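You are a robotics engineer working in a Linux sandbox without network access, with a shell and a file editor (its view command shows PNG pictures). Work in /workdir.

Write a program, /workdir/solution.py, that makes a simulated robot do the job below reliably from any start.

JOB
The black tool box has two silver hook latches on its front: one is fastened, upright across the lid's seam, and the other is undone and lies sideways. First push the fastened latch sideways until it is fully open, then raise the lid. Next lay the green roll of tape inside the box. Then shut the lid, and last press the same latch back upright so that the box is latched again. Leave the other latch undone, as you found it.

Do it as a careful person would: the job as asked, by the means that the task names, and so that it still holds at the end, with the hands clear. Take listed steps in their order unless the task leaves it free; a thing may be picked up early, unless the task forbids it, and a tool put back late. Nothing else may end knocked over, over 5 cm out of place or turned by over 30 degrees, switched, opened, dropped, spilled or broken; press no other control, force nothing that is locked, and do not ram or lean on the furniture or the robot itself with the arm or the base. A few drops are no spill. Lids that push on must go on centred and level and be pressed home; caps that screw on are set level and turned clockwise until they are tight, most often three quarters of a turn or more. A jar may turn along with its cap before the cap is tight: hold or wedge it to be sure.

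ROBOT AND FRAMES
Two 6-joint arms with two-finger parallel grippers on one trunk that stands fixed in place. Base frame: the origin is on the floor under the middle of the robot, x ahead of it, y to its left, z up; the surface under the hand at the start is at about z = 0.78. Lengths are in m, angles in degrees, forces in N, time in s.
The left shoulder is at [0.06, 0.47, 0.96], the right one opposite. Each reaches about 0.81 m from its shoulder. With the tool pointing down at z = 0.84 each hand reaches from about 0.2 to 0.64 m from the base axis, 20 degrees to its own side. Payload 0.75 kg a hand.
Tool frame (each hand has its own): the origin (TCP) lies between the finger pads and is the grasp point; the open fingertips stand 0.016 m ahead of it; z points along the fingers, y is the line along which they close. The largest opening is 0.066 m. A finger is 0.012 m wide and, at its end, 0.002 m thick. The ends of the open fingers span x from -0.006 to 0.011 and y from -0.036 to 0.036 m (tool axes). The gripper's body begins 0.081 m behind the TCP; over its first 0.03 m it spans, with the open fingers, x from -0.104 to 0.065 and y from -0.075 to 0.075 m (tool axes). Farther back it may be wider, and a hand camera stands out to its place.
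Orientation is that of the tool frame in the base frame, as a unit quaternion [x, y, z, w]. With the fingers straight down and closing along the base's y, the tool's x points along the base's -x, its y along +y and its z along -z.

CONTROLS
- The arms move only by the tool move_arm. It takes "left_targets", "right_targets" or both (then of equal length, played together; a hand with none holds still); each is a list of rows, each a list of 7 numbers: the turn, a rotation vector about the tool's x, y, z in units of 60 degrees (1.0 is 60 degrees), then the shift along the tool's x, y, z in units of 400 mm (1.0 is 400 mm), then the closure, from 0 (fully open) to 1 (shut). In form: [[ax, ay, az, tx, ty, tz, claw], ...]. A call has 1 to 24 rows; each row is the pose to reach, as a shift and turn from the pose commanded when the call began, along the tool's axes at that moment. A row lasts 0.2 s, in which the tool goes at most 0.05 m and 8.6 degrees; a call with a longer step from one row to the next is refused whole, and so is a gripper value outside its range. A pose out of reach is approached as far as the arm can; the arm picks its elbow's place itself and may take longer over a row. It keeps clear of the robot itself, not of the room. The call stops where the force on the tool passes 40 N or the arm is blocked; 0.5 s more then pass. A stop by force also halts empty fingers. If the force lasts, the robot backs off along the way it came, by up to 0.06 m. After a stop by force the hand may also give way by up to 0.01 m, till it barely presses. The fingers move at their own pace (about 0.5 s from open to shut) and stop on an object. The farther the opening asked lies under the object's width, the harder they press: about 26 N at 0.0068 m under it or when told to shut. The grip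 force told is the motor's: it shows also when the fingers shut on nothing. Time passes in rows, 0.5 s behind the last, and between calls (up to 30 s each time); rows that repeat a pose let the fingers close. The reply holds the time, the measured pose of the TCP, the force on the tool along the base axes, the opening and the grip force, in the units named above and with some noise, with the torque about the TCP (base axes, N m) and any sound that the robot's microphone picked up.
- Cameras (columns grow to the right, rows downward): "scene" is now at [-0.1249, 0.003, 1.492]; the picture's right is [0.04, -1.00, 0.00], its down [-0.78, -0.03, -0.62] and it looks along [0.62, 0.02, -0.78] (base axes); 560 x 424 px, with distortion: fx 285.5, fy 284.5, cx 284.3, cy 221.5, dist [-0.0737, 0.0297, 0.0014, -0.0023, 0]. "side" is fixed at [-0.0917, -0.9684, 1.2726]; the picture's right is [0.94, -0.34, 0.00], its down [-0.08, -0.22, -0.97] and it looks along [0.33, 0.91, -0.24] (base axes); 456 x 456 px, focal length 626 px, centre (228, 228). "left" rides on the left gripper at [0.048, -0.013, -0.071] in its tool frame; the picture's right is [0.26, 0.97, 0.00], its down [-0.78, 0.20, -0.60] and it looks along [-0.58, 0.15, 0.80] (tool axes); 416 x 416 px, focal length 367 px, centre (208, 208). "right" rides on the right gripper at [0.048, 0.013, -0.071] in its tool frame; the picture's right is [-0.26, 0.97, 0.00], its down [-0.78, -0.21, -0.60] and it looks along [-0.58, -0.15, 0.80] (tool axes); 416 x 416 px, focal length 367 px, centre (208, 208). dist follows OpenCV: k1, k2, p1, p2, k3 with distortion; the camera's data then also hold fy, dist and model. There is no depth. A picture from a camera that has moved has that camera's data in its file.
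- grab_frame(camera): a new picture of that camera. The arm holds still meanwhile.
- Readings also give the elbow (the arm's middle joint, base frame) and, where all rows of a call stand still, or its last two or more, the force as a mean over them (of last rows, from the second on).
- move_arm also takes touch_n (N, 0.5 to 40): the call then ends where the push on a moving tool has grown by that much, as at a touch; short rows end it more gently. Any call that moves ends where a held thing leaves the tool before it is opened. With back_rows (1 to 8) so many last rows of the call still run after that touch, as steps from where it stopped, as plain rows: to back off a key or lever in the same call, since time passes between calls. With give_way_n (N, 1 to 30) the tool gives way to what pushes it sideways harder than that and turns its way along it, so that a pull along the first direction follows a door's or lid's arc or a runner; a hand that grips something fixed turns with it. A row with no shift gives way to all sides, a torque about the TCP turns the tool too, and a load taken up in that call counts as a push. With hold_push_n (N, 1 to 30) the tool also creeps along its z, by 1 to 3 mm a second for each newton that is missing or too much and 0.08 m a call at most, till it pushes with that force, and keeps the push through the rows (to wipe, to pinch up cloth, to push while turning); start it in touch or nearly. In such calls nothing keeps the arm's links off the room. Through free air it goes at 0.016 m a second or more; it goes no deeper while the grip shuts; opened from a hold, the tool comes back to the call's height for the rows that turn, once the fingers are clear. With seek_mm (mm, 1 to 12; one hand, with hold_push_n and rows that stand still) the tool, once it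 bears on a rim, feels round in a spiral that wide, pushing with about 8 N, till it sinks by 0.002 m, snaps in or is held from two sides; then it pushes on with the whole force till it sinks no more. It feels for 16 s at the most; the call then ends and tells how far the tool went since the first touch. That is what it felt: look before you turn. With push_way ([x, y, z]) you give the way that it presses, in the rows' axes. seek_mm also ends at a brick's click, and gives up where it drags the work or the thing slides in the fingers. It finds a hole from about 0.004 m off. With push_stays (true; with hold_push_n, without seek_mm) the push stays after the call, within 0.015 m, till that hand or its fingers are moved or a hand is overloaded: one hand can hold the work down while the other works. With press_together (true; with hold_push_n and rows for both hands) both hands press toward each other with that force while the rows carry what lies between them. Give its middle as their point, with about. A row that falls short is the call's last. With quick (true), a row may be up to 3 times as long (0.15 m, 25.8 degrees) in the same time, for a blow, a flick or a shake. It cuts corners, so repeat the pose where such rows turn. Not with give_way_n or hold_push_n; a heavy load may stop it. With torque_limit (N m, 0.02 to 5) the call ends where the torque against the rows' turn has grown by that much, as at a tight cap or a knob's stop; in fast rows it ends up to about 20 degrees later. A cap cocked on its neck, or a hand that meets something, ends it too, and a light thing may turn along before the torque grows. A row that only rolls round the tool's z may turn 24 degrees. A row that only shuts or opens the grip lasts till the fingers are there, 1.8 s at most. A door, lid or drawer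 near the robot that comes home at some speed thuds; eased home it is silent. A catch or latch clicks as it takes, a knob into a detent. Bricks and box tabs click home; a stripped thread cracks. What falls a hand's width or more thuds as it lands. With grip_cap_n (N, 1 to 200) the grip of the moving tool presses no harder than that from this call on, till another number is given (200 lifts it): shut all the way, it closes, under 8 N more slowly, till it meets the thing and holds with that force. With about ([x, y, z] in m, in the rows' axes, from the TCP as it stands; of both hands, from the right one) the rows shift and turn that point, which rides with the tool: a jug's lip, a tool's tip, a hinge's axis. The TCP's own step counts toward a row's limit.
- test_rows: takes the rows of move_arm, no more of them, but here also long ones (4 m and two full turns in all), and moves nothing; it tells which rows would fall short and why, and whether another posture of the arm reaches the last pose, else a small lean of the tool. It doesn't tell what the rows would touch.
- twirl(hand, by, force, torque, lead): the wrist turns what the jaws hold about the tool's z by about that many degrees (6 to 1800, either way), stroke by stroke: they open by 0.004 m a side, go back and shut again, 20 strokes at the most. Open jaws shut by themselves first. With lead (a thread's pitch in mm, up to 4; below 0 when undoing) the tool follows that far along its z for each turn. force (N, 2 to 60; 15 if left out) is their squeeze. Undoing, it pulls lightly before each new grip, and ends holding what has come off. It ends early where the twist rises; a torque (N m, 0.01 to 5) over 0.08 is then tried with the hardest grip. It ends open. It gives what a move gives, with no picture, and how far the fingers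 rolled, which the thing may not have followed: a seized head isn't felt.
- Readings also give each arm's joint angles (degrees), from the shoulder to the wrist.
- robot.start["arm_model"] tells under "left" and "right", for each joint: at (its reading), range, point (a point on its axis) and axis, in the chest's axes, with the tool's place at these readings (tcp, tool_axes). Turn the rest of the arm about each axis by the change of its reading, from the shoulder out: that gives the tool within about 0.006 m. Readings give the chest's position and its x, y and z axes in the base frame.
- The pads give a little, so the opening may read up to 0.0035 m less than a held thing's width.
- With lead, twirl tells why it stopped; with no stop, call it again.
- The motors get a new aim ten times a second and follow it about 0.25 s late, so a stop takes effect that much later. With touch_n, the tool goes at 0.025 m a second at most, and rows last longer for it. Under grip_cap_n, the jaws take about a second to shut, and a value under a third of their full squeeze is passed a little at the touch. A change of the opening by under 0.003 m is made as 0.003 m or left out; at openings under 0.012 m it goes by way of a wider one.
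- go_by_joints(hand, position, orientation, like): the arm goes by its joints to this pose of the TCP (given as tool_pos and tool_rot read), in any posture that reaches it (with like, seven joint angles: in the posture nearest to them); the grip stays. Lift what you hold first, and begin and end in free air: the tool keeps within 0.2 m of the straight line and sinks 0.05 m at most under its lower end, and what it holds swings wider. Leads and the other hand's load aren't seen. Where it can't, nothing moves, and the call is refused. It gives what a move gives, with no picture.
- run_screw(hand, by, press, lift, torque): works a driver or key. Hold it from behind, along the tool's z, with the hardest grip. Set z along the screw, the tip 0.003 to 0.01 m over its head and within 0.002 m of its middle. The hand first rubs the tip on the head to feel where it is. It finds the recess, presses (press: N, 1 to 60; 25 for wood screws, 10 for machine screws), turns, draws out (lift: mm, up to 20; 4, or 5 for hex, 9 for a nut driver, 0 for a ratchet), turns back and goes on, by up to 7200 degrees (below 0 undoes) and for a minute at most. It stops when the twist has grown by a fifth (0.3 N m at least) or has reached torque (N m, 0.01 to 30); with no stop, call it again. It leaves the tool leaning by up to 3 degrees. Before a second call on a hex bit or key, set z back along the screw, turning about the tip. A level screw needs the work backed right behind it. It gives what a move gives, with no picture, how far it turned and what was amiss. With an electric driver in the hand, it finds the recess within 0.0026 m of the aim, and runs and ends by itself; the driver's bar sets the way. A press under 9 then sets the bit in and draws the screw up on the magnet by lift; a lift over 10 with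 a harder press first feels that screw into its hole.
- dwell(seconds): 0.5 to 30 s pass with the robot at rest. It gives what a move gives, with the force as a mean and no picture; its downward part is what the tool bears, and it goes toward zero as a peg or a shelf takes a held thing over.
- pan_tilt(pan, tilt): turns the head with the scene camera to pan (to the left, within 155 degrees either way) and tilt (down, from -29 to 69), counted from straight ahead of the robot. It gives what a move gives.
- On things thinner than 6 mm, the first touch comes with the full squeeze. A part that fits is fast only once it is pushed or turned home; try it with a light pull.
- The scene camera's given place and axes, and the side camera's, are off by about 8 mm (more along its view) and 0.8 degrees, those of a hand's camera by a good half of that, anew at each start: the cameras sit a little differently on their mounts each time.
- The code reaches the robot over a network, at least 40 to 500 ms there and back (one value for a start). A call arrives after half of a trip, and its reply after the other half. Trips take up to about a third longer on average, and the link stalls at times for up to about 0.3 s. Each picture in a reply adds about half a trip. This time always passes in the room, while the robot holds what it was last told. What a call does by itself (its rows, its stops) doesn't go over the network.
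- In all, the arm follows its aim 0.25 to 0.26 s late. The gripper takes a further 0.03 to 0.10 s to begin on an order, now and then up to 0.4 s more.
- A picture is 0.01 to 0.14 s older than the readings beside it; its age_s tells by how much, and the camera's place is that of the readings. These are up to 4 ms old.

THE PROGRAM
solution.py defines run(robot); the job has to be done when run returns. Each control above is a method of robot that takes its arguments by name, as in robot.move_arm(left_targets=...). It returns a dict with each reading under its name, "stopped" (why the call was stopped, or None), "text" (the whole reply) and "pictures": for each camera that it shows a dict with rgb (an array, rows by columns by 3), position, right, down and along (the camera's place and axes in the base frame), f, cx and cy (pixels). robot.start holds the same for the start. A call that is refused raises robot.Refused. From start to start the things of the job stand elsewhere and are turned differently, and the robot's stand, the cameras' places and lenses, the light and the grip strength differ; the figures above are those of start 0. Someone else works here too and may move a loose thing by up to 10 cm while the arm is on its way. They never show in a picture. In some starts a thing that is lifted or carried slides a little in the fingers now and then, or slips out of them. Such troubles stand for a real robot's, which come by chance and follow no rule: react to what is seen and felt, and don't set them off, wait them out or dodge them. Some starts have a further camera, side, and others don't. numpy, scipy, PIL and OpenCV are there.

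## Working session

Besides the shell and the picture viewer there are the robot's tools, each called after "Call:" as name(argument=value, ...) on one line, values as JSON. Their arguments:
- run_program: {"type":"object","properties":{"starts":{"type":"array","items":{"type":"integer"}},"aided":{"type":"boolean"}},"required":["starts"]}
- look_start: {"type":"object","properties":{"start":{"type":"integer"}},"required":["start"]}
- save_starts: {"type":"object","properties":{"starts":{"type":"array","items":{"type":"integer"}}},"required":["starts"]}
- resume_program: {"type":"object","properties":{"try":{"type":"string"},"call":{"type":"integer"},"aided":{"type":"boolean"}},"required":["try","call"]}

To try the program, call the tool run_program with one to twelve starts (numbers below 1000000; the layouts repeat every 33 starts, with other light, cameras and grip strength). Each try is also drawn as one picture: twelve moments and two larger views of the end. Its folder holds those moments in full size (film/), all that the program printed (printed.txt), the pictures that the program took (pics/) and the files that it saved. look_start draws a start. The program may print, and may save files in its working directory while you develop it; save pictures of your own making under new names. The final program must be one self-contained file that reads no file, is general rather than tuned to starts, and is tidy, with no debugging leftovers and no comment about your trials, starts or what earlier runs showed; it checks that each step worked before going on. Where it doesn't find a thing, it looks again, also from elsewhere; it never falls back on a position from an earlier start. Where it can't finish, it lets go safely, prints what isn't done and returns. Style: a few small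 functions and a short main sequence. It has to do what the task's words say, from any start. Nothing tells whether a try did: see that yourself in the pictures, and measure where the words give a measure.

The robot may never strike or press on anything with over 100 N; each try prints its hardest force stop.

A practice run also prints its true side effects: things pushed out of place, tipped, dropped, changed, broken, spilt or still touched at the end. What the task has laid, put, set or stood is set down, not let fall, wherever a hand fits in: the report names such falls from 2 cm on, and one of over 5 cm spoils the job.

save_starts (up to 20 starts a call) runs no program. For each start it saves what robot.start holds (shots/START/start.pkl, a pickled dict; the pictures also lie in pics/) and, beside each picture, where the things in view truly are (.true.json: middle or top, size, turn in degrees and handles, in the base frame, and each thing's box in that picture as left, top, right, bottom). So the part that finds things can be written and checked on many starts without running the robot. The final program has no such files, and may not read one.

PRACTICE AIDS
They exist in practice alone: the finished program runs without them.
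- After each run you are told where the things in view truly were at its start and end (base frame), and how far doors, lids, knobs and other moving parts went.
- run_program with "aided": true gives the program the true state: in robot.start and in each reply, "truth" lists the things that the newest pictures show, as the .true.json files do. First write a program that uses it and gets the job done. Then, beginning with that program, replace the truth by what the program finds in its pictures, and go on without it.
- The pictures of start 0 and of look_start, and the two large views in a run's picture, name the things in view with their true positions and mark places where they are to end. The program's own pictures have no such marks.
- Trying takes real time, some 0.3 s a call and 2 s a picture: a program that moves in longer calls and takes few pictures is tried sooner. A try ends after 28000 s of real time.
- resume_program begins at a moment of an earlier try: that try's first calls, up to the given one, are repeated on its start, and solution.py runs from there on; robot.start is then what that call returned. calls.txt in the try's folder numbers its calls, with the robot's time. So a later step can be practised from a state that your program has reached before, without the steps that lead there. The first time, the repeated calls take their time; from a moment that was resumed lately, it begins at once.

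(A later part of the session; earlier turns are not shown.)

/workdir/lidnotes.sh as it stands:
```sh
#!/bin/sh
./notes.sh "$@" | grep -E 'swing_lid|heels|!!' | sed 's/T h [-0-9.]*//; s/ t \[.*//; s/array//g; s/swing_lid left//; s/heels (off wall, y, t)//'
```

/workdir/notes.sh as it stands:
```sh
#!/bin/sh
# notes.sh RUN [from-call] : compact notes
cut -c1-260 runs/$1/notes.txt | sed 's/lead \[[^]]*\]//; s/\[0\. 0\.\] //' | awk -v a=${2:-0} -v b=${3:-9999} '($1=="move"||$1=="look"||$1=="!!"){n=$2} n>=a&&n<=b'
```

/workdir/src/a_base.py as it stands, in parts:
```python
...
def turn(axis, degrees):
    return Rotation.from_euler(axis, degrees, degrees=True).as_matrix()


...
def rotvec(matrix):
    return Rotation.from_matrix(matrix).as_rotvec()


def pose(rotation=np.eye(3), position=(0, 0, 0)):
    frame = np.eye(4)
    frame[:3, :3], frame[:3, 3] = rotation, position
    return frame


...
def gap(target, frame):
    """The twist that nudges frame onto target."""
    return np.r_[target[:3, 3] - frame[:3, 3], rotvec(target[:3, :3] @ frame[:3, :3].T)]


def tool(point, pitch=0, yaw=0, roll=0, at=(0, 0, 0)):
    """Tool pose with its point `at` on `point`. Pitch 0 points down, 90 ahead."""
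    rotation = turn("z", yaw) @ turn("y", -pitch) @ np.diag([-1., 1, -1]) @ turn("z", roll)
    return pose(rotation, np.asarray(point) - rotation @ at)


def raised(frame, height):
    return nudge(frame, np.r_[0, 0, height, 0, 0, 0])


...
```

```bash
cd /workdir && ./notes.sh 017_start6 110 220; ls runs/017_start6 runs/017_start6/film
```

```text
move 110 swing_lid left err [0.9 0.9 0.2] F [-17.6  11.8  -6.3] w 31.1  T h 90.0 l 105.0 b [0.39, 0.1] -90.0 t [0.383, 0.049, 0.793] 0
move 111 swing_lid left err [ 3.2 -6.  -5. ] F [ 22.7 -11.4   9.4] w 30.5  T h 90.0 l 93.0 b [0.39, 0.1] -90.0 t [0.383, 0.049, 0.793] 0
  look 112 swing_lid left match 0.80  shift [ 1.3  2.8 -1. ] [93.9] [384.9 108.1   0.1] [377.4  55.2] 0.9s T h 90.0 l 93.0 b [0.39, 0.1] -90.0 t [0.383, 0.049, 0.793] 0
     heels (off wall, y, t) [array([-14.7,  -2.9,  -7. ]), array([-0. , -3.1, 19.7])]
move 113 swing_lid left err [ 1.2 -4.9  5.7] F [ 17.8 -10.4   8.1] w 30.2  T h 90.0 l 80.8 b [0.39, 0.1] -90.0 t [0.383, 0.049, 0.793] 0
  look 114 swing_lid left match 0.73  shift [-1.3  0.1  2.8] [81.4] [385.2 107.6   0.2] [377.4  55.2] 2.3s T h 90.0 l 80.8 b [0.39, 0.1] -90.0 t [0.383, 0.049, 0.793] 0
     heels (off wall, y, t) [array([  7.2,  -4.9, -16.2]), array([14.6, -5. , 13.1])]
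move 115 swing_lid left err [-2.3 -7.4  8.7] F [ 14.7 -12.8   7.5] w 30.0  T h 90.0 l 68.2 b [0.39, 0.1] -90.0 t [0.383, 0.049, 0.793] 0
  look 116 swing_lid left match 0.77  shift [-2.2 -1.3  2.1] [68.3] [385.9 107.5   0.2] [377.6  55.1] 0.6s T h 90.0 l 68.2 b [0.39, 0.1] -90.0 t [0.383, 0.049, 0.793] 0
     heels (off wall, y, t) [array([ 15.8,  -8.9, -18.4]), array([19.6, -8.8, 11.4])]
move 117 swing_lid left err [-0.2 -4.9 10.5] F [  6.4 -11.2   8.2] w 30.0  T h 90.0 l 56.9 b [0.39, 0.1] -90.0 t [0.383, 0.049, 0.793] 0
  look 118 swing_lid left match 0.81  shift [-2.   0.4  1.4] [57.1] [386.4 106.9   0.3] [377.7  55. ] 0.6s T h 90.0 l 56.9 b [0.39, 0.1] -90.0 t [0.383, 0.049, 0.793] 0
     heels (off wall, y, t) [array([ 14.7,  -4.7, -20.1]), array([19.3, -4.1,  9.5])]
move 119 swing_lid left err [-5.9 -3.5  3.7] F [-8.2  3.3 13.8] w 30.2  T h 90.0 l 41.2 b [0.393, 0.1] -90.0 t [0.385, 0.049, 0.794] 0
  look 120 swing_lid left match 0.74  shift [-2.9 -3.6 -0.4] [41.6] [387.2 106.9   0. ] [377.9  54.8] 1.5s T h 90.0 l 41.1 b [0.393, 0.1] -90.0 t [0.385, 0.049, 0.794] 0
     heels (off wall, y, t) [array([ 13.3,  -7. , -19.2]), array([16.3, -6.8, 10.8])]
move 121 swing_lid left err [ -2.5   2.6 -13.7] F [-7.3  1.   9.3] w 29.7  T h 90.0 l 24.4 b [0.407, 0.104] -93.0 t [0.398, 0.053, 0.793] 0
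  look 122 swing_lid left match 0.65  shift [-3.2 -5.1  0.7] [25.] [387.8 107.2  -0.2] [378.   54.7] 2.5s T h 90.0 l 24.4 b [0.407, 0.104] -93.0 t [0.398, 0.053, 0.793] 0
     heels (off wall, y, t) [array([  5.2,  -1.4, -16.7]), array([ 5.5, -2.3, 13. ])]
move 123 swing_lid left err [  5.8   5.2 -13.9] F [ 1.7 -3.4  3.5] w 30.5  T h 90.0 l 6.5 b [0.407, 0.104] -93.0 t [0.398, 0.053, 0.793] 0
  look 124 swing_lid left match 0.49 REJECTED shift [0. 0. 0.] [13.] [387.8 107.2  -0.2] [378.   54.7] 3.8s T h 90.0 l 6.4 b [0.407, 0.104] -93.0 t [0.398, 0.053, 0.793] 0
     heels (off wall, y, t) [array([ -3.3,   6.3, -18.8]), array([-2.4,  5.7, 11.7])]
move 125 swing_lid left err [ 4.2  2.2 -3.9] F [ 0.6 10.2  8.2] w 30.0  T h 90.0 l -0.0 b [0.407, 0.104] -93.0 t [0.398, 0.053, 0.793] 0
  look 126 swing_lid left match 0.70  shift [-4.1 -0.1  0.5] [-0.5] [388.9 107.1  -0.4] [378.   54.7] 3.1s T h 90.0 l -0.0 b [0.407, 0.104] -93.0 t [0.398, 0.053, 0.793] 0
     heels (off wall, y, t) [array([ 5. ,  2.6, -7.5]), array([ 2.6,  2.1, 22.5])]
   !! 127 move_arm ["left hand out of reach, approached as far as the arm can: row 1 (row 1: the arm would meet the robot's body; short by 0.033 m and 2.0 degrees)"]
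move 127 at_work left err [  38.7  -14.3 -152.8] F [ 1.  10.8  7.1] w 30.0  T h 90.0 l -0.0 b [0.407, 0.104] -93.0 t [0.398, 0.053, 0.793] 0
move 128 at_work left err [-75.9  20.3 -47. ] F [ -7.7  -3.4 -12. ] w 30.0  T h 90.0 l -0.0 b [0.407, 0.104] -93.0 t [0.398, 0.053, 0.793] 0
  look 131 survey scene match 0.93  shift  [-0.8] [404.2 112.7  -2.4] [378.   54.7] 1.0s T h 90.0 l -0.0 b [0.407, 0.104] -93.0 t [0.398, 0.053, 0.793] 0
CHECKPOINT 6 131
  look 133 survey scene match 0.92  shift  [-0.8] [404.2 112.8  -2.3] [378.   54.6] 0.6s T h 90.0 l -0.0 b [0.407, 0.104] -93.0 t [0.398, 0.053, 0.793] 0
move 134 box_held right err [-5.4  3.9 -9.2] F [-14.4 -12.9 -10.1] w 65.9  T h 90.0 l -0.0 b [0.407, 0.104] -93.0 t [0.398, 0.053, 0.793] 0
  look 135 box_held right match 0.90  shift [1.8 0.9 2. ] [-0.7] [403.8 112.4  -2.4] [378.8  55.4] 1.2s T h 90.0 l -0.0 b [0.407, 0.104] -93.0 t [0.398, 0.053, 0.793] 0
move 137 box_held right err [1.8 0.4 2.3] F [1.8 1.1 5.9] w 0.0  T h 90.0 l -0.0 b [0.407, 0.104] -93.0 t [0.398, 0.053, 0.793] 0
move 138 box_held right err [2.2 1.7 1.5] F [ 7.   4.3 12.7] w 0.0  T h 90.0 l -0.0 b [0.407, 0.104] -93.0 t [0.398, 0.053, 0.793] 0
move 139 box_held right err [ 3.4  6.  29.4] F [16.  17.5 16.4] w 0.0  T h 90.0 l -0.0 b [0.407, 0.104] -93.0 t [0.398, 0.053, 0.793] 0
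move 140 face_latch left err [-160.   -72.7  -55.5] F [ 4.1 17.3 -1.1] w 65.9  T h 90.0 l -0.0 b [0.407, 0.103] -93.0 t [0.398, 0.052, 0.793] 0
  look 141 face_latch left match 0.81  shift [ 9.8  5.6 -3.4] [-0.6] [403.2 111.6  -2.3] [378.5  54.8] 0.9s T h 90.0 l -0.0 b [0.407, 0.103] -93.0 t [0.398, 0.052, 0.793] 0
     latch 91.6 90.0
move 142 swing_latch left err [ 17.5 -22.1   8.5] F [-1.  10.7  3.4] w 65.9  T h 90.0 l -0.0 b [0.406, 0.103] -93.0 t [0.398, 0.052, 0.793] 0
move 143 swing_latch left err [ 7.7 -8.6 -4.9] F [  1.6 -20.3  -7.5] w 65.9  T h 90.0 l -0.0 b [0.406, 0.103] -93.0 t [0.398, 0.052, 0.793] 0
move 144 swing_latch left err [-1.3 -0.1 -1.8] F [  2.1 -18.2  -7.8] w 65.9  T h 90.0 l -0.0 b [0.406, 0.103] -93.0 t [0.398, 0.052, 0.793] 0
move 145 swing_latch left err [-1.9 -2.   3.5] F [-1.5 18.1  2.6] w 65.9  T h 90.0 l -0.0 b [0.406, 0.103] -93.0 t [0.398, 0.052, 0.793] 0
  look 146 swing_latch left match 0.92  shift [ 3.9  0.6 -0.5] [-0.6] [402.8 111.1  -2.7] [378.6  54.8] 0.7s T h 90.0 l -0.0 b [0.406, 0.103] -93.0 t [0.398, 0.052, 0.793] 0
     latch 90.5 90.0
move 147 swing_latch left err [ 3.5 -0.9 -0.4] F [-5.  17.1  5. ] w 65.9  T h 90.0 l -0.0 b [0.406, 0.103] -93.0 t [0.398, 0.052, 0.793] 0
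move 148 swing_latch left err [ 0.8  0.1 -1.4] F [  3.1 -19.4  -8.2] w 65.9  T h 90.0 l -0.0 b [0.406, 0.103] -93.0 t [0.398, 0.052, 0.793] 0
move 149 swing_latch left err [-1.3  3.2 -0.4] F [-0.1  3.8 -8.5] w 65.9  T h 90.0 l -0.0 b [0.406, 0.103] -93.0 t [0.398, 0.052, 0.793] 0
move 150 swing_latch left err [-1.3 -2.4  5.8] F [-3.3 20.4  0.9] w 65.9  T h 89.9 l -0.0 b [0.406, 0.103] -93.0 t [0.398, 0.052, 0.793] 0
  look 151 swing_latch left match 0.92  shift [1.  0.3 0.1] [-0.6] [402.6 110.9  -2.8] [378.6  54.8] 0.8s T h 89.9 l -0.0 b [0.406, 0.103] -93.0 t [0.398, 0.052, 0.793] 0
     latch 89.9 89.9
move 152 swing_latch left err [-8.   7.9 -9.8] F [  1.8 -24.3 -12.3] w 65.9  T h 83.1 l -0.0 b [0.406, 0.103] -93.0 t [0.398, 0.052, 0.793] 0
  look 153 swing_latch left match 0.97  shift [2.  0.1 0.6] [-0.6] [402.1 110.9  -2.9] [378.6  54.8] 9.4s T h 83.1 l -0.0 b [0.406, 0.103] -93.0 t [0.398, 0.052, 0.793] 0
     latch 82.6 83.1
move 154 swing_latch left err [-4.3 13.7 -5. ] F [  1.7 -20.2  -5.8] w 65.9  T h 82.7 l -0.0 b [0.406, 0.103] -93.0 t [0.397, 0.052, 0.793] 0
  look 155 swing_latch left match 0.79  shift [ 0.5 -1.  -0.2] [-0.6] [401.7 111.7  -2.9] [378.6  54.8] 7.5s T h 82.7 l -0.0 b [0.406, 0.103] -93.0 t [0.397, 0.052, 0.793] 0
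     latch 83.5 82.7
move 156 swing_latch left err [-3.9 15.2 -3.9] F [  2.  -18.3  -6.2] w 65.9  T h 82.7 l -0.0 b [0.406, 0.103] -93.0 t [0.397, 0.052, 0.793] 0
  look 157 swing_latch left match 0.80  shift [ 0.6 -0.2  0.3] [-0.6] [401.6 111.9  -3. ] [378.6  54.8] 5.4s T h 82.7 l -0.0 b [0.406, 0.103] -93.0 t [0.397, 0.052, 0.793] 0
     latch 83.2 82.7
move 158 swing_latch left err [-4.1 15.  -5.3] F [  1.2 -19.6  -5.2] w 65.9  T h 82.7 l -0.0 b [0.406, 0.103] -93.0 t [0.397, 0.052, 0.793] 0
  look 159 swing_latch left match 0.81  shift [-0.2  0.3 -0.2] [-0.6] [401.6 111.7  -3. ] [378.6  54.8] 4.6s T h 82.7 l -0.0 b [0.406, 0.103] -93.0 t [0.397, 0.052, 0.793] 0
     latch 83.2 82.7
move 160 swing_latch left err [-2.5 15.2 -3.1] F [  1.8 -19.   -4.9] w 65.9  T h 82.8 l -0.0 b [0.406, 0.103] -93.0 t [0.397, 0.052, 0.793] 0
  look 161 swing_latch left match 0.88  shift [ 0.1 -0.1  0.1] [-0.6] [401.6 111.7  -3. ] [378.6  54.8] 4.0s T h 82.8 l -0.0 b [0.406, 0.103] -93.0 t [0.397, 0.052, 0.793] 0
     latch 83.2 82.8
move 162 swing_latch left err [-3.6 15.5 -4.8] F [  2.1 -19.6  -5.3] w 65.9  T h 82.8 l -0.0 b [0.406, 0.103] -93.0 t [0.397, 0.052, 0.793] 0
  look 163 swing_latch left match 0.86  shift [-0.2  0.3  0.3] [-0.6] [401.9 111.4  -3.1] [378.6  54.8] 3.6s T h 82.8 l -0.0 b [0.406, 0.103] -93.0 t [0.397, 0.052, 0.793] 0
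     latch 82.9 82.8
move 164 swing_latch left err [-2.9 15.3 -3.5] F [  0.4 -18.5  -5.4] w 65.9  T h 82.8 l -0.0 b [0.406, 0.103] -93.0 t [0.397, 0.052, 0.793] 0
  look 165 swing_latch left match 0.86  shift [-0.  -0.3 -0.2] [-0.6] [402.  111.5  -3.2] [378.6  54.8] 3.9s T h 82.8 l -0.0 b [0.406, 0.103] -93.0 t [0.397, 0.052, 0.793] 0
     latch 82.7 82.8
move 166 swing_latch left err [-3.7 15.4 -4.9] F [  0.4 -18.3  -6.6] w 65.9  T h 82.8 l -0.0 b [0.406, 0.103] -93.0 t [0.397, 0.052, 0.793] 0
  look 167 swing_latch left match 0.79  shift [-0.1 -0.2 -0.2] [-0.6] [401.9 111.7  -3.2] [378.6  54.8] 4.1s T h 82.8 l -0.0 b [0.406, 0.103] -93.0 t [0.397, 0.052, 0.793] 0
     latch 83.1 82.8
move 168 swing_latch left err [ 3.3 -1.7 20.2] F [-6.7 28.8 16.9] w 62.9  T h 90.0 l -0.0 b [0.405, 0.091] -90.0 t [0.399, 0.04, 0.793] 0
move 169 swing_latch left err [-0.4 -0.1 -1.6] F [ 0.5 12.8  3.3] w 65.9  T h 90.0 l -0.0 b [0.405, 0.09] -90.0 t [0.399, 0.04, 0.793] 0
  look 170 swing_latch left match 0.81  shift [-1.3 18.3  1.5] [-0.6] [402.1 101.2  -1.9] [378.5  54.8] 3.1s T h 90.0 l -0.0 b [0.405, 0.09] -90.0 t [0.399, 0.04, 0.793] 0
     latch 88.5 90.0
   !! 171 move_arm ["left hand out of reach, approached as far as the arm can: row 2 (row 2: the arm would meet the robot's body; short by 0.021 m and 4.0 degrees)"]
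move 171 at_work left err [ -15.3  -21.5 -206.1] F [ 0.7 17.8  5.6] w 65.9  T h 90.0 l -0.0 b [0.405, 0.09] -90.0 t [0.399, 0.04, 0.793] 0
move 172 at_work left err [ 102.1 -115.7   95.7] F [-12.7  11.7 -18.4] w 65.9  T h 90.0 l -0.0 b [0.405, 0.09] -90.0 t [0.399, 0.04, 0.793] 0
move 173 at_work right err [  3.8  -0.9 -13.3] F [-2.1 -1.6 -9.6] w 0.0  T h 90.0 l -0.0 b [0.405, 0.09] -90.0 t [0.399, 0.04, 0.793] 0
move 174 at_work right err [-1.3 -2.4  5.7] F [8.2 7.1 5.9] w 0.0  T h 90.0 l -0.0 b [0.405, 0.09] -90.0 t [0.399, 0.04, 0.793] 0
  look 177 survey scene match 0.92  shift  [-0.8] [402.2  98.8   0. ] [378.5  54.8] 0.5s T h 90.0 l -0.0 b [0.405, 0.09] -90.0 t [0.399, 0.04, 0.793] 0
move 178 box_held right err [-1.8  3.5 -9.6] F [-16.3 -11.5  -9.7] w 65.9  T h 90.0 l -0.0 b [0.405, 0.09] -90.0 t [0.399, 0.04, 0.793] 0
  look 179 box_held right match 0.86  shift [0.3 0.7 0.1] [-0.7] [402.1  98.6  -0. ] [378.6  55. ] 0.5s T h 90.0 l -0.0 b [0.405, 0.09] -90.0 t [0.399, 0.04, 0.793] 0
move 181 box_held right err [0.5 1.4 1.3] F [3.2 0.9 6.9] w 0.0  T h 90.0 l -0.0 b [0.405, 0.09] -90.0 t [0.399, 0.04, 0.793] 0
move 182 box_held right err [ 0.2 -0.4  1.8] F [2.9 1.6 6.6] w 0.0  T h 90.0 l -0.0 b [0.405, 0.09] -90.0 t [0.399, 0.04, 0.793] 0
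move 183 box_held right err [ 3.2  5.6 29.6] F [ 7.6  5.3 29.5] w 0.0  T h 90.0 l -0.0 b [0.405, 0.09] -90.0 t [0.399, 0.04, 0.793] 0
move 184 face_latch left err [98.  91.4 -3.9] F [ 3.  -2.5  6.9] w 65.9  T h 90.0 l -0.0 b [0.405, 0.09] -90.0 t [0.399, 0.04, 0.793] 0
  look 185 face_latch left match 0.00 REJECTED shift [0. 0. 0.] [-0.7] [402.1  98.6  -0. ] [378.6  55. ] 5.2s T h 90.0 l -0.0 b [0.405, 0.09] -90.0 t [0.399, 0.04, 0.793] 0
move 186 at_work left err [56.3 57.6 15.1] F [-13.3  16.8 -11.4] w 65.9  T h 90.0 l -0.0 b [0.405, 0.09] -90.0 t [0.399, 0.04, 0.793] 0
move 187 at_work left err [ 38.5 -25.6 -33.1] F [10.9 -7.5  7.9] w 65.9  T h 90.0 l -0.0 b [0.405, 0.09] -90.0 t [0.399, 0.04, 0.793] 0
move 188 at_work right err [  1.    1.6 -14. ] F [ -2.4  -1.7 -10.3] w 0.0  T h 90.0 l -0.0 b [0.405, 0.09] -90.0 t [0.399, 0.04, 0.793] 0
move 189 at_work right err [-1.5 -2.4  4.4] F [7.9 7.6 7.2] w 0.0  T h 90.0 l -0.0 b [0.405, 0.09] -90.0 t [0.399, 0.04, 0.793] 0
  look 192 survey scene match 0.92  shift  [-0.9] [402.3  98.8   0. ] [378.6  54.9] 0.5s T h 90.0 l -0.0 b [0.405, 0.09] -90.0 t [0.399, 0.04, 0.793] 0
move 193 box_held right err [-0.   1.4 -6.9] F [-14.   -9.6  -8.6] w 65.9  T h 90.0 l -0.0 b [0.405, 0.09] -90.0 t [0.399, 0.04, 0.793] 0
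  look 194 box_held right match 0.89  shift [0.2 0.7 0. ] [-0.7] [402.   98.6   0.1] [378.6  55. ] 0.5s T h 90.0 l -0.0 b [0.405, 0.09] -90.0 t [0.399, 0.04, 0.793] 0
move 196 box_held right err [-0.5  0.9  1.2] F [4.3 1.8 7.3] w 0.0  T h 90.0 l -0.0 b [0.405, 0.09] -90.0 t [0.399, 0.04, 0.793] 0
move 197 box_held right err [ 0.8 -0.3  1.8] F [ 5.3  4.3 12. ] w 0.0  T h 90.0 l -0.0 b [0.405, 0.09] -90.0 t [0.399, 0.04, 0.793] 0
move 198 box_held right err [ 3.6  5.9 29.7] F [ 3.1  0.  28.2] w 0.0  T h 90.0 l -0.0 b [0.405, 0.09] -90.0 t [0.399, 0.04, 0.793] 0
move 199 face_latch left err [ 48.8 125.5  33.3] F [ 1.7 -1.3  6.9] w 65.9  T h 90.0 l -0.0 b [0.405, 0.09] -90.0 t [0.399, 0.04, 0.793] 0
  look 200 face_latch left match 0.00 REJECTED shift [0. 0. 0.] [-0.7] [402.   98.6   0.1] [378.6  55. ] 4.7s T h 90.0 l -0.0 b [0.405, 0.09] -90.0 t [0.399, 0.04, 0.793] 0
move 201 at_work left err [ 30.7 108.8  25. ] F [-0.6 -0.7 -9.9] w 65.9  T h 90.0 l -0.0 b [0.405, 0.09] -90.0 t [0.399, 0.04, 0.793] 0
move 202 at_work left err [ 35.6 -35.9   3.8] F [11.1 -8.3 10.5] w 65.9  T h 90.0 l -0.0 b [0.405, 0.09] -90.0 t [0.399, 0.04, 0.793] 0
move 203 at_work right err [  1.1   0.6 -12.5] F [-2.1 -0.3 -9.9] w 0.0  T h 90.0 l -0.0 b [0.405, 0.09] -90.0 t [0.399, 0.04, 0.793] 0
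move 204 at_work right err [-0.8 -2.8  4.6] F [8.7 6.7 4.9] w 0.0  T h 90.0 l -0.0 b [0.405, 0.09] -90.0 t [0.399, 0.04, 0.793] 0
  look 207 survey scene match 0.92  shift  [-0.8] [402.3  98.8   0. ] [378.6  55. ] 0.5s T h 90.0 l -0.0 b [0.405, 0.09] -90.0 t [0.399, 0.04, 0.793] 0
move 208 box_held right err [-2.3  4.6 -6.6] F [-14.3 -12.4 -10.5] w 65.9  T h 90.0 l -0.0 b [0.405, 0.09] -90.0 t [0.399, 0.04, 0.793] 0
  look 209 box_held right match 0.91  shift [ 0.1  0.3 -0.4] [-0.8] [402.2  98.8   0.1] [378.6  55.1] 0.6s T h 90.0 l -0.0 b [0.405, 0.09] -90.0 t [0.399, 0.04, 0.793] 0
move 211 box_held right err [-0.7  0.9  0.3] F [3.2 2.6 7.1] w 0.0  T h 90.0 l -0.0 b [0.405, 0.09] -90.0 t [0.399, 0.04, 0.793] 0
move 212 box_held right err [0.6 1.7 1.6] F [4.  3.1 8.3] w 0.0  T h 90.0 l -0.0 b [0.405, 0.09] -90.0 t [0.399, 0.04, 0.793] 0
move 213 box_held right err [ 2.8  7.3 29.6] F [14.7 18.  16.8] w 0.0  T h 90.0 l -0.0 b [0.405, 0.09] -90.0 t [0.399, 0.04, 0.793] 0
move 214 face_latch left err [-64.  140.   43.4] F [ 1.6 -1.6  7. ] w 65.9  T h 90.0 l -0.0 b [0.405, 0.09] -90.0 t [0.399, 0.04, 0.793] 0
  look 215 face_latch left match 0.00 REJECTED shift [0. 0. 0.] [-0.8] [402.2  98.8   0.1] [378.6  55.1] 4.1s T h 90.0 l -0.0 b [0.405, 0.09] -90.0 t [0.399, 0.04, 0.793] 0
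move 216 at_work left err [ 59.9 159.8  37.8] F [-2.3  1.7 -8.6] w 65.9  T h 90.0 l -0.0 b [0.405, 0.09] -90.0 t [0.399, 0.04, 0.793] 0
move 217 at_work left err [ -16.9 -114.6   11.7] F [-3.2  0.7 -5.8] w 65.9  T h 90.0 l -0.0 b [0.405, 0.09] -90.0 t [0.399, 0.04, 0.793] 0
move 218 at_work right err [  4.3  -1.6 -11.2] F [ 0.2  1.2 -7.6] w 0.0  T h 90.0 l -0.0 b [0.405, 0.09] -90.0 t [0.399, 0.039, 0.793] 0
move 219 at_work right err [ 0.5 -3.   3.1] F [8.3 7.9 6.5] w 0.0  T h 90.0 l -0.0 b [0.405, 0.09] -90.0 t [0.399, 0.039, 0.793] 0
runs/017_start6:
calls.txt
check.pkl
film
film.png
fit_004.jpg
fit_006.jpg
fit_010.jpg
fit_012.jpg
fit_018.jpg
fit_021.jpg
fit_024.jpg
fit_026.jpg
fit_028.jpg
fit_030.jpg
fit_032.jpg
fit_035.jpg
fit_042.jpg
fit_046.jpg
fit_050.jpg
fit_055.jpg
fit_057.jpg
fit_059.jpg
fit_061.jpg
fit_063.jpg
fit_065.jpg
fit_067.jpg
fit_069.jpg
fit_074.jpg
fit_076.jpg
fit_079.jpg
fit_081.jpg
fit_083.jpg
fit_089.jpg
fit_097.jpg
fit_101.jpg
fit_104.jpg
fit_106.jpg
fit_112.jpg
fit_114.jpg
fit_116.jpg
fit_118.jpg
fit_120.jpg
fit_122.jpg
fit_124.jpg
fit_126.jpg
fit_131.jpg
fit_133.jpg
fit_135.jpg
fit_141.jpg
fit_146.jpg
fit_151.jpg
fit_153.jpg
fit_155.jpg
fit_157.jpg
fit_159.jpg
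fit_161.jpg
fit_163.jpg
fit_165.jpg
fit_167.jpg
fit_170.jpg
fit_177.jpg
fit_179.jpg
fit_185.jpg
fit_192.jpg
fit_194.jpg
fit_200.jpg
fit_207.jpg
fit_209.jpg
fit_215.jpg
log.pkl
notes.txt
pics
printed.txt
solution.py

runs/017_start6/film:
00_0s.png
01_16s.png
02_42s.png
03_77s.png
04_105s.png
05_133s.png
06_151s.png
07_190s.png
08_233s.png
09_322s.png
10_372s.png
11_435s.png
```

```bash
cd /workdir && ./lidnotes.sh 017_start6 40 135
```

```text
move 43  err [-4.1 -4.   0.4] F [ 0.1 -1.9  6.4] w 65.9   l -0.0 b [0.39, 0.1] -90.0
move 44  err [4.  1.5 2.8] F [ 0.2 10.3  7.2] w 65.9   l -0.0 b [0.39, 0.1] -90.0
move 45  err [ 1.8  0.6 -0.1] F [ 3.2 11.6  7.1] w 65.9   l -0.0 b [0.39, 0.1] -90.0
  look 46  match 0.85  shift [-7.2 -6.4  0.6] [-0.3] [384.2 111.1   0.8] 3.8s  l -0.0 b [0.39, 0.1] -90.0
      [([ 63.8,   7.3, -24.4]), ([60.8,  8. , 41.4])]
   !! 47 move_arm ["left hand out of reach, approached as far as the arm can: row 1 (row 1: the arm would meet the robot's body; short by 0.016 m and 1.0 degrees)"]
move 47  err [-31.6   0.3   1.7] F [1.9 8.7 6.8] w 65.9   l -0.0 b [0.39, 0.1] -90.0
   !! 48 move_arm ["left hand out of reach, approached as far as the arm can: row 2 (row 2: the arm would meet the robot's body; short by 0.012 m and 1.0 degrees)"]
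move 48  err [-13.2  -0.2   0.7] F [-1.4 10.2  7.9] w 65.9   l -0.0 b [0.39, 0.1] -90.0
move 49  err [0.8 0.7 0.2] F [ -1.7   1.6 -10. ] w 65.9   l -0.0 b [0.39, 0.1] -90.0
  look 50  match 0.86  shift [ 0.   2.  -0.3] [-0.3] [384.2 110.7   0.9] 2.0s  l -0.0 b [0.39, 0.1] -90.0
      [([ 31.9,   9.9, -26.4]), ([28.6,  9.8, 39.4])]
move 52  err [1.2 3.5 1.8] F [-2.3 10.7  7.6] w 30.0   l -0.0 b [0.39, 0.1] -90.0
move 53  err [0.1 0.3 1. ] F [ 0.9 11.   8.2] w 30.0   l -0.0 b [0.39, 0.1] -90.0
move 54  err [-2.6  0.8  1.8] F [  0.6 -15.7 -12.5] w 30.5   l 9.6 b [0.39, 0.1] -90.0
  look 55  match 0.93  shift [0.  0.4 0.9] [9.7] [384.6 110.4   0.8] 2.8s  l 9.6 b [0.39, 0.1] -90.0
      [([7.8, 1.2, 5. ]), ([ 8.6,  1. , 35.5])]
move 56  err [-1.7  2.2 10.1] F [ -1.5  -0.8 -12.4] w 30.5   l 24.9 b [0.39, 0.1] -90.0
  look 57  match 0.80  shift [3.1 2.7 2.6] [25.5] [385.  108.7   1.1] 2.0s  l 24.9 b [0.39, 0.1] -90.0
      [([8.6, 4.2, 5.5]), ([11.4,  4.7, 35.9])]
move 58  err [ 2.9  1.6 12.7] F [ -0.6  -2.9 -11. ] w 30.5   l 38.2 b [0.39, 0.1] -90.0
  look 59  match 0.80  shift [ 0.2 -1.8 -0.7] [38.6] [384.4 109.3   1.2] 2.0s  l 38.2 b [0.39, 0.1] -90.0
      [([ 9.4, -1.4,  5.6]), ([12. , -0.5, 35.9])]
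move 60  err [7.8 4.7 9. ] F [-10.7   9.8  -8.2] w 30.2   l 51.8 b [0.39, 0.1] -90.0
  look 61  match 0.69  shift [ 2.4  2.6 -0.8] [52.4] [384.8 108.5   1. ] 4.3s  l 51.8 b [0.39, 0.1] -90.0
      [([4.7, 6.2, 5.6]), ([ 7.5,  7.1, 35.7])]
move 62  err [1.6 2.6 0.9] F [-12.7  10.3 -10. ] w 30.0   l 61.9 b [0.39, 0.1] -90.0
  look 63  match 0.73  shift [ 1.9  2.1 -1.6] [62.9] [385.  108.4   0.8] 3.1s  l 61.9 b [0.39, 0.1] -90.0
      [([2.8, 4. , 5.3]), ([ 3.3,  4. , 35.3])]
move 64  err [ 2.1  5.7 -3.3] F [-14.2   9.3  -8.1] w 30.0   l 79.9 b [0.39, 0.1] -90.0
  look 65  match 0.71  shift [-0.7 -2.8 -1.4] [80.1] [384.7 109.3   0.8] 3.4s  l 79.9 b [0.39, 0.1] -90.0
      [([ -0.3,   2.9, -11.6]), ([ 6.7,  2.8, 17.6])]
move 66  err [-3.2  4.3 -6.5] F [-18.1   8.7 -10.9] w 30.2   l 91.5 b [0.39, 0.1] -90.0
  look 67  match 0.74  shift [-0.1  5.1  2. ] [92.4] [385.4 108.    0.7] 5.8s  l 91.5 b [0.39, 0.1] -90.0
      [([  0.3,   9.5, -12.1]), ([14.5,  9.4, 14.5])]
move 68  err [-3.6  1.1 -4.1] F [-15.5   7.8  -6. ] w 30.0   l 105.0 b [0.39, 0.1] -90.0
  look 69  match 0.78  shift [-0.2 -0.5 -0.5] [105.5] [385.4 108.3   0.6] 1.5s  l 105.0 b [0.39, 0.1] -90.0
      [([ -0.4,   0.5, -10.2]), ([21. ,  0.7, 10.8])]
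move 102  err [ -4.6  -0.8 -30.6] F [-18.3   8.8 -10.6] w 65.9   l 105.0 b [0.39, 0.1] -90.0
move 103  err [-1.   1.9 -0.7] F [-16.5   8.5 -10.2] w 65.9   l 105.0 b [0.39, 0.1] -90.0
  look 104  match 0.74  shift [-3.3 -3.1  0.5] [104.6] [384.8 109.1   0. ] [377.3  55.3] 3.3s  l 105.0 b [0.39, 0.1] -90.0
      [([  3.1,  29.6, -45.3]), ([49.3, 29.5,  1.7])]
move 105  err [ 0.5 -1.1 -1.4] F [-17.3  10.7  -9. ] w 65.9   l 105.0 b [0.39, 0.1] -90.0
  look 106  match 0.65  shift [ 0.6  0.4 -1.3] [104.6] [384.9 109.1   0. ] [377.3  55.3] 2.0s  l 105.0 b [0.39, 0.1] -90.0
      [([-14. ,  15.1, -24. ]), ([32.2, 15. , 23. ])]
move 108  err [-0.2  2.8  2.7] F [-15.9  11.2  -5.6] w 30.5   l 105.0 b [0.39, 0.1] -90.0
move 109  err [0.2 1.9 1.8] F [-12.3   9.9  -3.9] w 30.8   l 105.0 b [0.39, 0.1] -90.0
move 110  err [0.9 0.9 0.2] F [-17.6  11.8  -6.3] w 31.1   l 105.0 b [0.39, 0.1] -90.0
move 111  err [ 3.2 -6.  -5. ] F [ 22.7 -11.4   9.4] w 30.5   l 93.0 b [0.39, 0.1] -90.0
  look 112  match 0.80  shift [ 1.3  2.8 -1. ] [93.9] [384.9 108.1   0.1] [377.4  55.2] 0.9s  l 93.0 b [0.39, 0.1] -90.0
      [([-14.7,  -2.9,  -7. ]), ([-0. , -3.1, 19.7])]
move 113  err [ 1.2 -4.9  5.7] F [ 17.8 -10.4   8.1] w 30.2   l 80.8 b [0.39, 0.1] -90.0
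  look 114  match 0.73  shift [-1.3  0.1  2.8] [81.4] [385.2 107.6   0.2] [377.4  55.2] 2.3s  l 80.8 b [0.39, 0.1] -90.0
      [([  7.2,  -4.9, -16.2]), ([14.6, -5. , 13.1])]
move 115  err [-2.3 -7.4  8.7] F [ 14.7 -12.8   7.5] w 30.0   l 68.2 b [0.39, 0.1] -90.0
  look 116  match 0.77  shift [-2.2 -1.3  2.1] [68.3] [385.9 107.5   0.2] [377.6  55.1] 0.6s  l 68.2 b [0.39, 0.1] -90.0
      [([ 15.8,  -8.9, -18.4]), ([19.6, -8.8, 11.4])]
move 117  err [-0.2 -4.9 10.5] F [  6.4 -11.2   8.2] w 30.0   l 56.9 b [0.39, 0.1] -90.0
  look 118  match 0.81  shift [-2.   0.4  1.4] [57.1] [386.4 106.9   0.3] [377.7  55. ] 0.6s  l 56.9 b [0.39, 0.1] -90.0
      [([ 14.7,  -4.7, -20.1]), ([19.3, -4.1,  9.5])]
move 119  err [-5.9 -3.5  3.7] F [-8.2  3.3 13.8] w 30.2   l 41.2 b [0.393, 0.1] -90.0
  look 120  match 0.74  shift [-2.9 -3.6 -0.4] [41.6] [387.2 106.9   0. ] [377.9  54.8] 1.5s  l 41.1 b [0.393, 0.1] -90.0
      [([ 13.3,  -7. , -19.2]), ([16.3, -6.8, 10.8])]
move 121  err [ -2.5   2.6 -13.7] F [-7.3  1.   9.3] w 29.7   l 24.4 b [0.407, 0.104] -93.0
  look 122  match 0.65  shift [-3.2 -5.1  0.7] [25.] [387.8 107.2  -0.2] [378.   54.7] 2.5s  l 24.4 b [0.407, 0.104] -93.0
      [([  5.2,  -1.4, -16.7]), ([ 5.5, -2.3, 13. ])]
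move 123  err [  5.8   5.2 -13.9] F [ 1.7 -3.4  3.5] w 30.5   l 6.5 b [0.407, 0.104] -93.0
  look 124  match 0.49 REJECTED shift [0. 0. 0.] [13.] [387.8 107.2  -0.2] [378.   54.7] 3.8s  l 6.4 b [0.407, 0.104] -93.0
      [([ -3.3,   6.3, -18.8]), ([-2.4,  5.7, 11.7])]
move 125  err [ 4.2  2.2 -3.9] F [ 0.6 10.2  8.2] w 30.0   l -0.0 b [0.407, 0.104] -93.0
  look 126  match 0.70  shift [-4.1 -0.1  0.5] [-0.5] [388.9 107.1  -0.4] [378.   54.7] 3.1s  l -0.0 b [0.407, 0.104] -93.0
      [([ 5. ,  2.6, -7.5]), ([ 2.6,  2.1, 22.5])]
   !! 127 move_arm ["left hand out of reach, approached as far as the arm can: row 1 (row 1: the arm would meet the robot's body; short by 0.033 m and 2.0 degrees)"]
```

```bash
cd /workdir && sed -n 40,52p runs/017_start6/calls.txt | cut -c1-400; cp solution.py /tmp/solution_keep.py
cat > solution.py <<'EOF'
import numpy as np
from scipy.spatial.transform import Rotation as R
def run(robot):
    r = robot.dwell(seconds=0.5)
    print(r['text']); print(list(r))
    Q = R.from_quat(r['left_tool_rot']).as_matrix()
    def test(d, rot=np.zeros(3)):
        row = [*(Q.T @ rot) / 60, *(Q.T @ d) / 0.4, 0]
        t = robot.test_rows(left_targets=[[float(v) for v in row]])
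        return t
    t = test(np.array([0, 0, -0.05])); print(t)
    for name, d in (('-x', [-1, 0, 0]), ('+x', [1, 0, 0]), ('-y', [0, -1, 0]), ('+y', [0, 1, 0]), ('-z', [0, 0, -1]), ('+z', [0, 0, 1])):
        for s in (0.01, 0.02, 0.04, 0.08):
            print(name, s, test(np.array(d) * s)['text'][:200].replace('\n', ' | '))
    for name, rot in (('pitch+5', [0, 5, 0]), ('pitch-5', [0, -5, 0]), ('yaw-8', [0, 0, -8]), ('yaw+8', [0, 0, 8])):
        for d in ([0, 0, 0], [0, 0, -0.02], [0, 0, -0.04], [-0.03, 0, 0], [0, -0.03, 0]):
            print(name, d, test(np.array(d), np.array(rot))['text'][:200].replace('\n', ' | '))
EOF
```

```text
40 76.1 s move_arm
41 77.2 s pan_tilt
42 77.3 s grab_frame
43 82.2 s move_arm
44 84.6 s move_arm
45 85.7 s move_arm
46 85.8 s grab_frame
47 87.3 s move_arm
48 88.4 s move_arm
49 89.4 s move_arm
50 89.5 s grab_frame
51 91.7 s move_arm
52 93.3 s move_arm
```

Call:
resume_program(try="017_start6", call=46)

```text
start 6: the program ran to its end; ended at 92 s after 46 calls; force stops 0; side effects: none; picture: runs/018_start6/film.png
truly, at the start (base frame, m): right tool box hook middle [0.279, -0.018, 0.905], turned to 0.0 degrees (shut 0.0, open 90.0); tool box lid middle [0.388, 0.1, 0.947], turned to -0.0 degrees (shut 0.0, open 105.0); insulating tape middle [0.306, -0.148, 0.789], turned -83.0 degrees; left tool box hook middle [0.279, 0.188, 0.875], turned to 90.0 degrees (shut 0.0, open 90.0); tool box middle [0.39, 0.1, 0.841], turned -90.0 degrees; spare heating element middle [0.578, 0.059, 0.793], turned 60.0 degrees
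truly, at the end (base frame, m): right tool box hook middle [0.279, -0.036, 0.875], turned to 90.0 degrees (shut 0.0, open 90.0); tool box lid middle [0.388, 0.1, 0.947], turned to -0.0 degrees (shut 0.0, open 105.0); insulating tape middle [0.306, -0.148, 0.789], turned -83.0 degrees; left tool box hook middle [0.279, 0.188, 0.875], turned to 90.0 degrees (shut 0.0, open 90.0); tool box middle [0.39, 0.1, 0.841], turned -90.0 degrees; spare heating element middle [0.578, 0.059, 0.793], turned 60.0 degrees; steel parts dish middle [0.57, 0.23, 0.801], turned -90.0 degrees; stick of solder middle [0.59, 0.12, 0.782], turned -84.0 degrees; new pointed soldering bit middle [0.586, 0.0, 0.783], turned -90.0 degrees; soldering iron rest middle [0.569, -0.08, 0.8], turned -90.0 degrees
truly, parts that move: right tool box hook turns from 0 (shut) to 90 (open) degrees: 0 at the start, 0 to 90 on the way, 90 at the end; tool box lid turns from 0 (shut) to 105 (open) degrees: -0 at the start, -0 to -0 on the way, -0 at the end; left tool box hook turns from 0 (shut) to 90 (open) degrees: 90 at the start, 90 to 90 on the way, 90 at the end; amplifier treble knob turns from -135 (shut) to 135 (open) degrees: -0 at the start, -0 to -0 on the way, -0 at the end; amplifier bass knob turns from -135 (shut) to 135 (open) degrees: -0 at the start, -0 to -0 on the way, -0 at the end; amplifier volume knob turns from -135 (shut) to 135 (open) degrees: -0 at the start, -0 to -0 on the way, -0 at the end; test bulb switch turns from -11 (shut) to 11 (open) degrees: -11 at the start, -11 to -11 on the way, -11 at the end
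es the last pose from here; it does with the tool turned by [2.0, 
pitch+5 [0, 0, -0.04] left hand would fall short: row 1 (row 1: the arm would meet the robot's body; short by 0.04 m and 5.0 degrees; no clear posture reaches the last pose from here; it does with the tool turned by [5.0, 
pitch+5 [-0.03, 0, 0] every row is in reach
pitch+5 [0, -0.03, 0] every row is in reach
pitch-5 [0, 0, 0] left hand would fall short: row 1 (row 1: the arm would meet the robot's body; short by 0.0 m and 5.0 degrees; no clear posture reaches the last pose from here; it does with the tool turned by [2.0, 1
pitch-5 [0, 0, -0.02] left hand would fall short: row 1 (row 1: the arm would meet the robot's body; short by 0.02 m and 5.0 degrees; no clear posture reaches the last pose from here; it does with the tool turned by [5.0, 
pitch-5 [0, 0, -0.04] left hand would fall short: row 1 (row 1: the arm would meet the robot's body; short by 0.04 m and 5.0 degrees; no clear posture reaches the last pose from here)
pitch-5 [-0.03, 0, 0] left hand would fall short: row 1 (row 1: the arm would meet the robot's body; short by 0.03 m and 5.0 degrees; no clear posture reaches the last pose from here; it does with the tool turned by [2.0, 
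pitch-5 [0, -0.03, 0] left hand would fall short: row 1 (row 1: the arm would meet the robot's body; short by 0.03 m and 5.0 degrees; no clear posture reaches the last pose from here; it does with the tool turned by [2.0, 
yaw-8 [0, 0, 0] every row is in reach
yaw-8 [0, 0, -0.02] left hand would fall short: row 1 (row 1: the arm would meet the robot's body; short by 0.02 m and 8.0 degrees; no clear posture reaches the last pose from here; it does with the tool turned by [4.0, 
yaw-8 [0, 0, -0.04] left hand would fall short: row 1 (row 1: the arm would meet the robot's body; short by 0.04 m and 8.0 degrees; no clear posture reaches the last pose from here)
yaw-8 [-0.03, 0, 0] every row is in reach
yaw-8 [0, -0.03, 0] every row is in reach
yaw+8 [0, 0, 0] every row is in reach
yaw+8 [0, 0, -0.02] left hand would fall short: row 1 (row 1: the arm would meet the robot's body; short by 0.02 m and 8.0 degrees; no clear posture reaches the last pose from here; it does with the tool turned by [0.0, 
yaw+8 [0, 0, -0.04] left hand would fall short: row 1 (row 1: the arm would meet the robot's body; short by 0.04 m and 8.0 degrees; no clear posture reaches the last pose from here)
yaw+8 [-0.03, 0, 0] every row is in reach
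yaw+8 [0, -0.03, 0] every row is in reach
```

```bash
cd /workdir && cut -c1-330 runs/018_start6/printed.txt | head -70
```

```text
time: 86.9
left_tool_pos: [0.2202, 0.1365, 0.9046]
left_tool_rot: [0.553, 0.481, 0.435, 0.523]
left_wrist_force: [2.5, 9.0, 6.4]
left_mean force: [2.34, 9.9, 6.78]
left_wrist_torque: [-0.01, 0.18, -0.14]
left_grip_width: 0.0659
left_grasp_force: 0.0
left_joint angles: [96.9, 27.7, 0.0, 130.4, -90.5, 85.1, 69.2]
left_elbow: [0.037, 0.2789, 1.198]
right_tool_pos: [0.2474, -0.3434, 1.0835]
right_tool_rot: [0.043, 0.999, -0.003, -0.003]
right_wrist_force: [5.2, 4.3, 2.8]
right_mean force: [4.84, 3.89, 2.99]
right_wrist_torque: [-0.05, 0.14, 0.03]
right_grip_width: 0.0656
right_grasp_force: 0.1
right_joint angles: [34.2, -24.6, 0.0, 109.7, -0.1, 95.4, 39.0]
right_elbow: [0.001, -0.5101, 1.2571]
chest position: [-0.0, -0.0, 0.96]
chest axes: [[1.0, 0.0, 0.0], [0.0, 1.0, 0.0], [0.0, 0.0, 1.0]]
head pan, tilt: [5.1, 52.0]
['stopped', 'text', 'time', 'left_tool_pos', 'left_tool_rot', 'left_wrist_force', 'left_mean force', 'left_wrist_torque', 'left_grip_width', 'left_grasp_force', 'left_joint angles', 'left_elbow', 'right_tool_pos', 'right_tool_rot', 'right_wrist_force', 'right_mean force', 'right_wrist_torque', 'right_grip_width', 'right_grasp_fo
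{'stopped': None, 'text': "left hand would fall short: row 1 (row 1: the arm would meet the robot's body; short by 0.049 m and 0.0 degrees; no clear posture reaches the last pose from here)", 'left hand would fall short': "row 1 (row 1: the arm would meet the robot's body; short by 0.049 m and 0.0 degrees; no clear posture reach
-x 0.01 every row is in reach
-x 0.02 every row is in reach
-x 0.04 every row is in reach
-x 0.08 left hand would fall short: row 1 (row 1: the arm would meet the robot's body; short by 0.004 m and 0.0 degrees; no clear posture reaches the last pose from here; it does with the tool turned by [2.0,
+x 0.01 every row is in reach
+x 0.02 every row is in reach
+x 0.04 every row is in reach
+x 0.08 every row is in reach
-y 0.01 every row is in reach
-y 0.02 every row is in reach
-y 0.04 every row is in reach
-y 0.08 every row is in reach
+y 0.01 every row is in reach
+y 0.02 every row is in reach
+y 0.04 every row is in reach
+y 0.08 left hand would fall short: row 1 (row 1: the arm would meet the robot's body; short by 0.01 m and 0.0 degrees; no clear posture reaches the last pose from here; it does with the tool turned by [2.0, 
-z 0.01 left hand would fall short: row 1 (row 1: the arm would meet the robot's body; short by 0.01 m and 0.0 degrees; no clear posture reaches the last pose from here; it does with the tool turned by [2.0, 
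-z 0.02 left hand would fall short: row 1 (row 1: the arm would meet the robot's body; short by 0.02 m and 0.0 degrees; no clear posture reaches the last pose from here; it does with the tool turned by [2.0, 
-z 0.04 left hand would fall short: row 1 (row 1: the arm would meet the robot's body; short by 0.04 m and 0.0 degrees; no clear posture reaches the last pose from here)
-z 0.08 left hand would fall short: row 1 (row 1: the arm would meet the robot's body; short by 0.08 m and 0.0 degrees; no clear posture reaches the last pose from here)
+z 0.01 every row is in reach
+z 0.02 every row is in reach
+z 0.04 every row is in reach
+z 0.08 every row is in reach
pitch+5 [0, 0, 0] every row is in reach
pitch+5 [0, 0, -0.02] left hand would fall short: row 1 (row 1: the arm would meet the robot's body; short by 0.02 m and 5.0 degrees; no clear posture reaches the last pose from here; it does with the tool turned by [2.0, 
pitch+5 [0, 0, -0.04] left hand would fall short: row 1 (row 1: the arm would meet the robot's body; short by 0.04 m and 5.0 degrees; no clear posture reaches the last pose from here; it does with the tool turned by [5.0, 
pitch+5 [-0.03, 0, 0] every row is in reach
pitch+5 [0, -0.03, 0] every row is in reach
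pitch-5 [0, 0, 0] left hand would fall short: row 1 (row 1: the arm would meet the robot's body; short by 0.0 m and 5.0 degrees; no clear posture reaches the last pose from here; it does with the tool turned by [2.0, 1
pitch-5 [0, 0, -0.02] left hand would fall short: row 1 (row 1: the arm would meet the robot's body; short by 0.02 m and 5.0 degrees; no clear posture reaches the last pose from here; it does with the tool turned by [5.0, 
pitch-5 [0, 0, -0.04] left hand would fall short: row 1 (row 1: the arm would meet the robot's body; short by 0.04 m and 5.0 degrees; no clear posture reaches the last pose from here)
pitch-5 [-0.03, 0, 0] left hand would fall short: row 1 (row 1: the arm would meet the robot's body; short by 0.03 m and 5.0 degrees; no clear posture reaches the last pose from here; it does with the tool turned by [2.0, 
pitch-5 [0, -0.03, 0] left hand would fall short: row 1 (row 1: the arm would meet the robot's body; short by 0.03 m and 5.0 degrees; no clear posture reaches the last pose from here; it does with the tool turned by [2.0, 
yaw-8 [0, 0, 0] every row is in reach
yaw-8 [0, 0, -0.02] left hand would fall short: row 1 (row 1: the arm would meet the robot's body; short by 0.02 m and 8.0 degrees; no clear posture reaches the last pose from here; it does with the tool turned by [4.0, 
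yaw-8 [0, 0, -0.04] left hand would fall short: row 1 (row 1: the arm would meet the robot's body; short by 0.04 m and 8.0 degrees; no clear posture reaches the last pose from here)
yaw-8 [-0.03, 0, 0] every row is in reach
yaw-8 [0, -0.03, 0] every row is in reach
yaw+8 [0, 0, 0] every row is in reach
yaw+8 [0, 0, -0.02] left hand would fall short: row 1 (row 1: the arm would meet the robot's body; short by 0.02 m and 8.0 degrees; no clear posture reaches the last pose from here; it does with the tool turned by [0.0, 
yaw+8 [0, 0, -0.04] left hand would fall short: row 1 (row 1: the arm would meet the robot's body; short by 0.04 m and 8.0 degrees; no clear posture reaches the last pose from here)
yaw+8 [-0.03, 0, 0] every row is in reach
yaw+8 [0, -0.03, 0] every row is in reach
```

```bash
cd /workdir && cat src/a_base.py > solution.py && cat >> solution.py <<'EOF'

def run(robot):
    r = robot.dwell(seconds=0.5)
    now = pose(Rotation.from_quat(r['left_tool_rot']).as_matrix(), r['left_tool_pos'])
    def ok(target, claw):
        rows = []
        for t in (raised(target, 0.06), target):
            s = inv(now) @ t
            rows.append([*np.degrees(rotvec(s[:3, :3])) / 60, *s[:3, 3] / 0.4, claw])
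        return 'in reach' in robot.test_rows(left_targets=np.array(rows).tolist())['text']
    def lowest(x, y, pitch, swerve, claw, roll=90):
        lo, hi = 0.84, 0.94
        for _ in range(7):
            mid = (lo + hi) / 2
            if ok(turn4('y', pitch, x, y, mid, swerve, roll), claw): hi = mid
            else: lo = mid
        return hi
    def turn4(a, pitch, x, y, z, swerve, roll):
        return pose(turn('y', pitch) @ tool([0, 0, 0], 90, -swerve, roll)[:3, :3], [x, y, z])
    print('now', now, gap(now, turn4('y', 4, 0.22, 0.1365, 0.9046, 15, 90)))
    for x in (0.15, 0.2, 0.25, 0.3):
        for claw in (0, 0.55):
            print('x', x, 'claw', claw, [(p, round(lowest(x, 0.14, p, 15, claw), 4)) for p in (0, 4, 8, 12, 16)])
    for y in (0.06, 0.1, 0.22):
        for sw in (5, 15, 25):
            print('y', y, 'swerve', sw, [(p, round(lowest(0.18, y, p, sw, 0.55), 4)) for p in (4, 10)])
    for roll in (70, 80, 100, 110):
        print('roll', roll, [(p, round(lowest(0.2, 0.14, p, 15, 0.55, roll), 4)) for p in (4, 10)])
EOF
```

```text
(no output)
```

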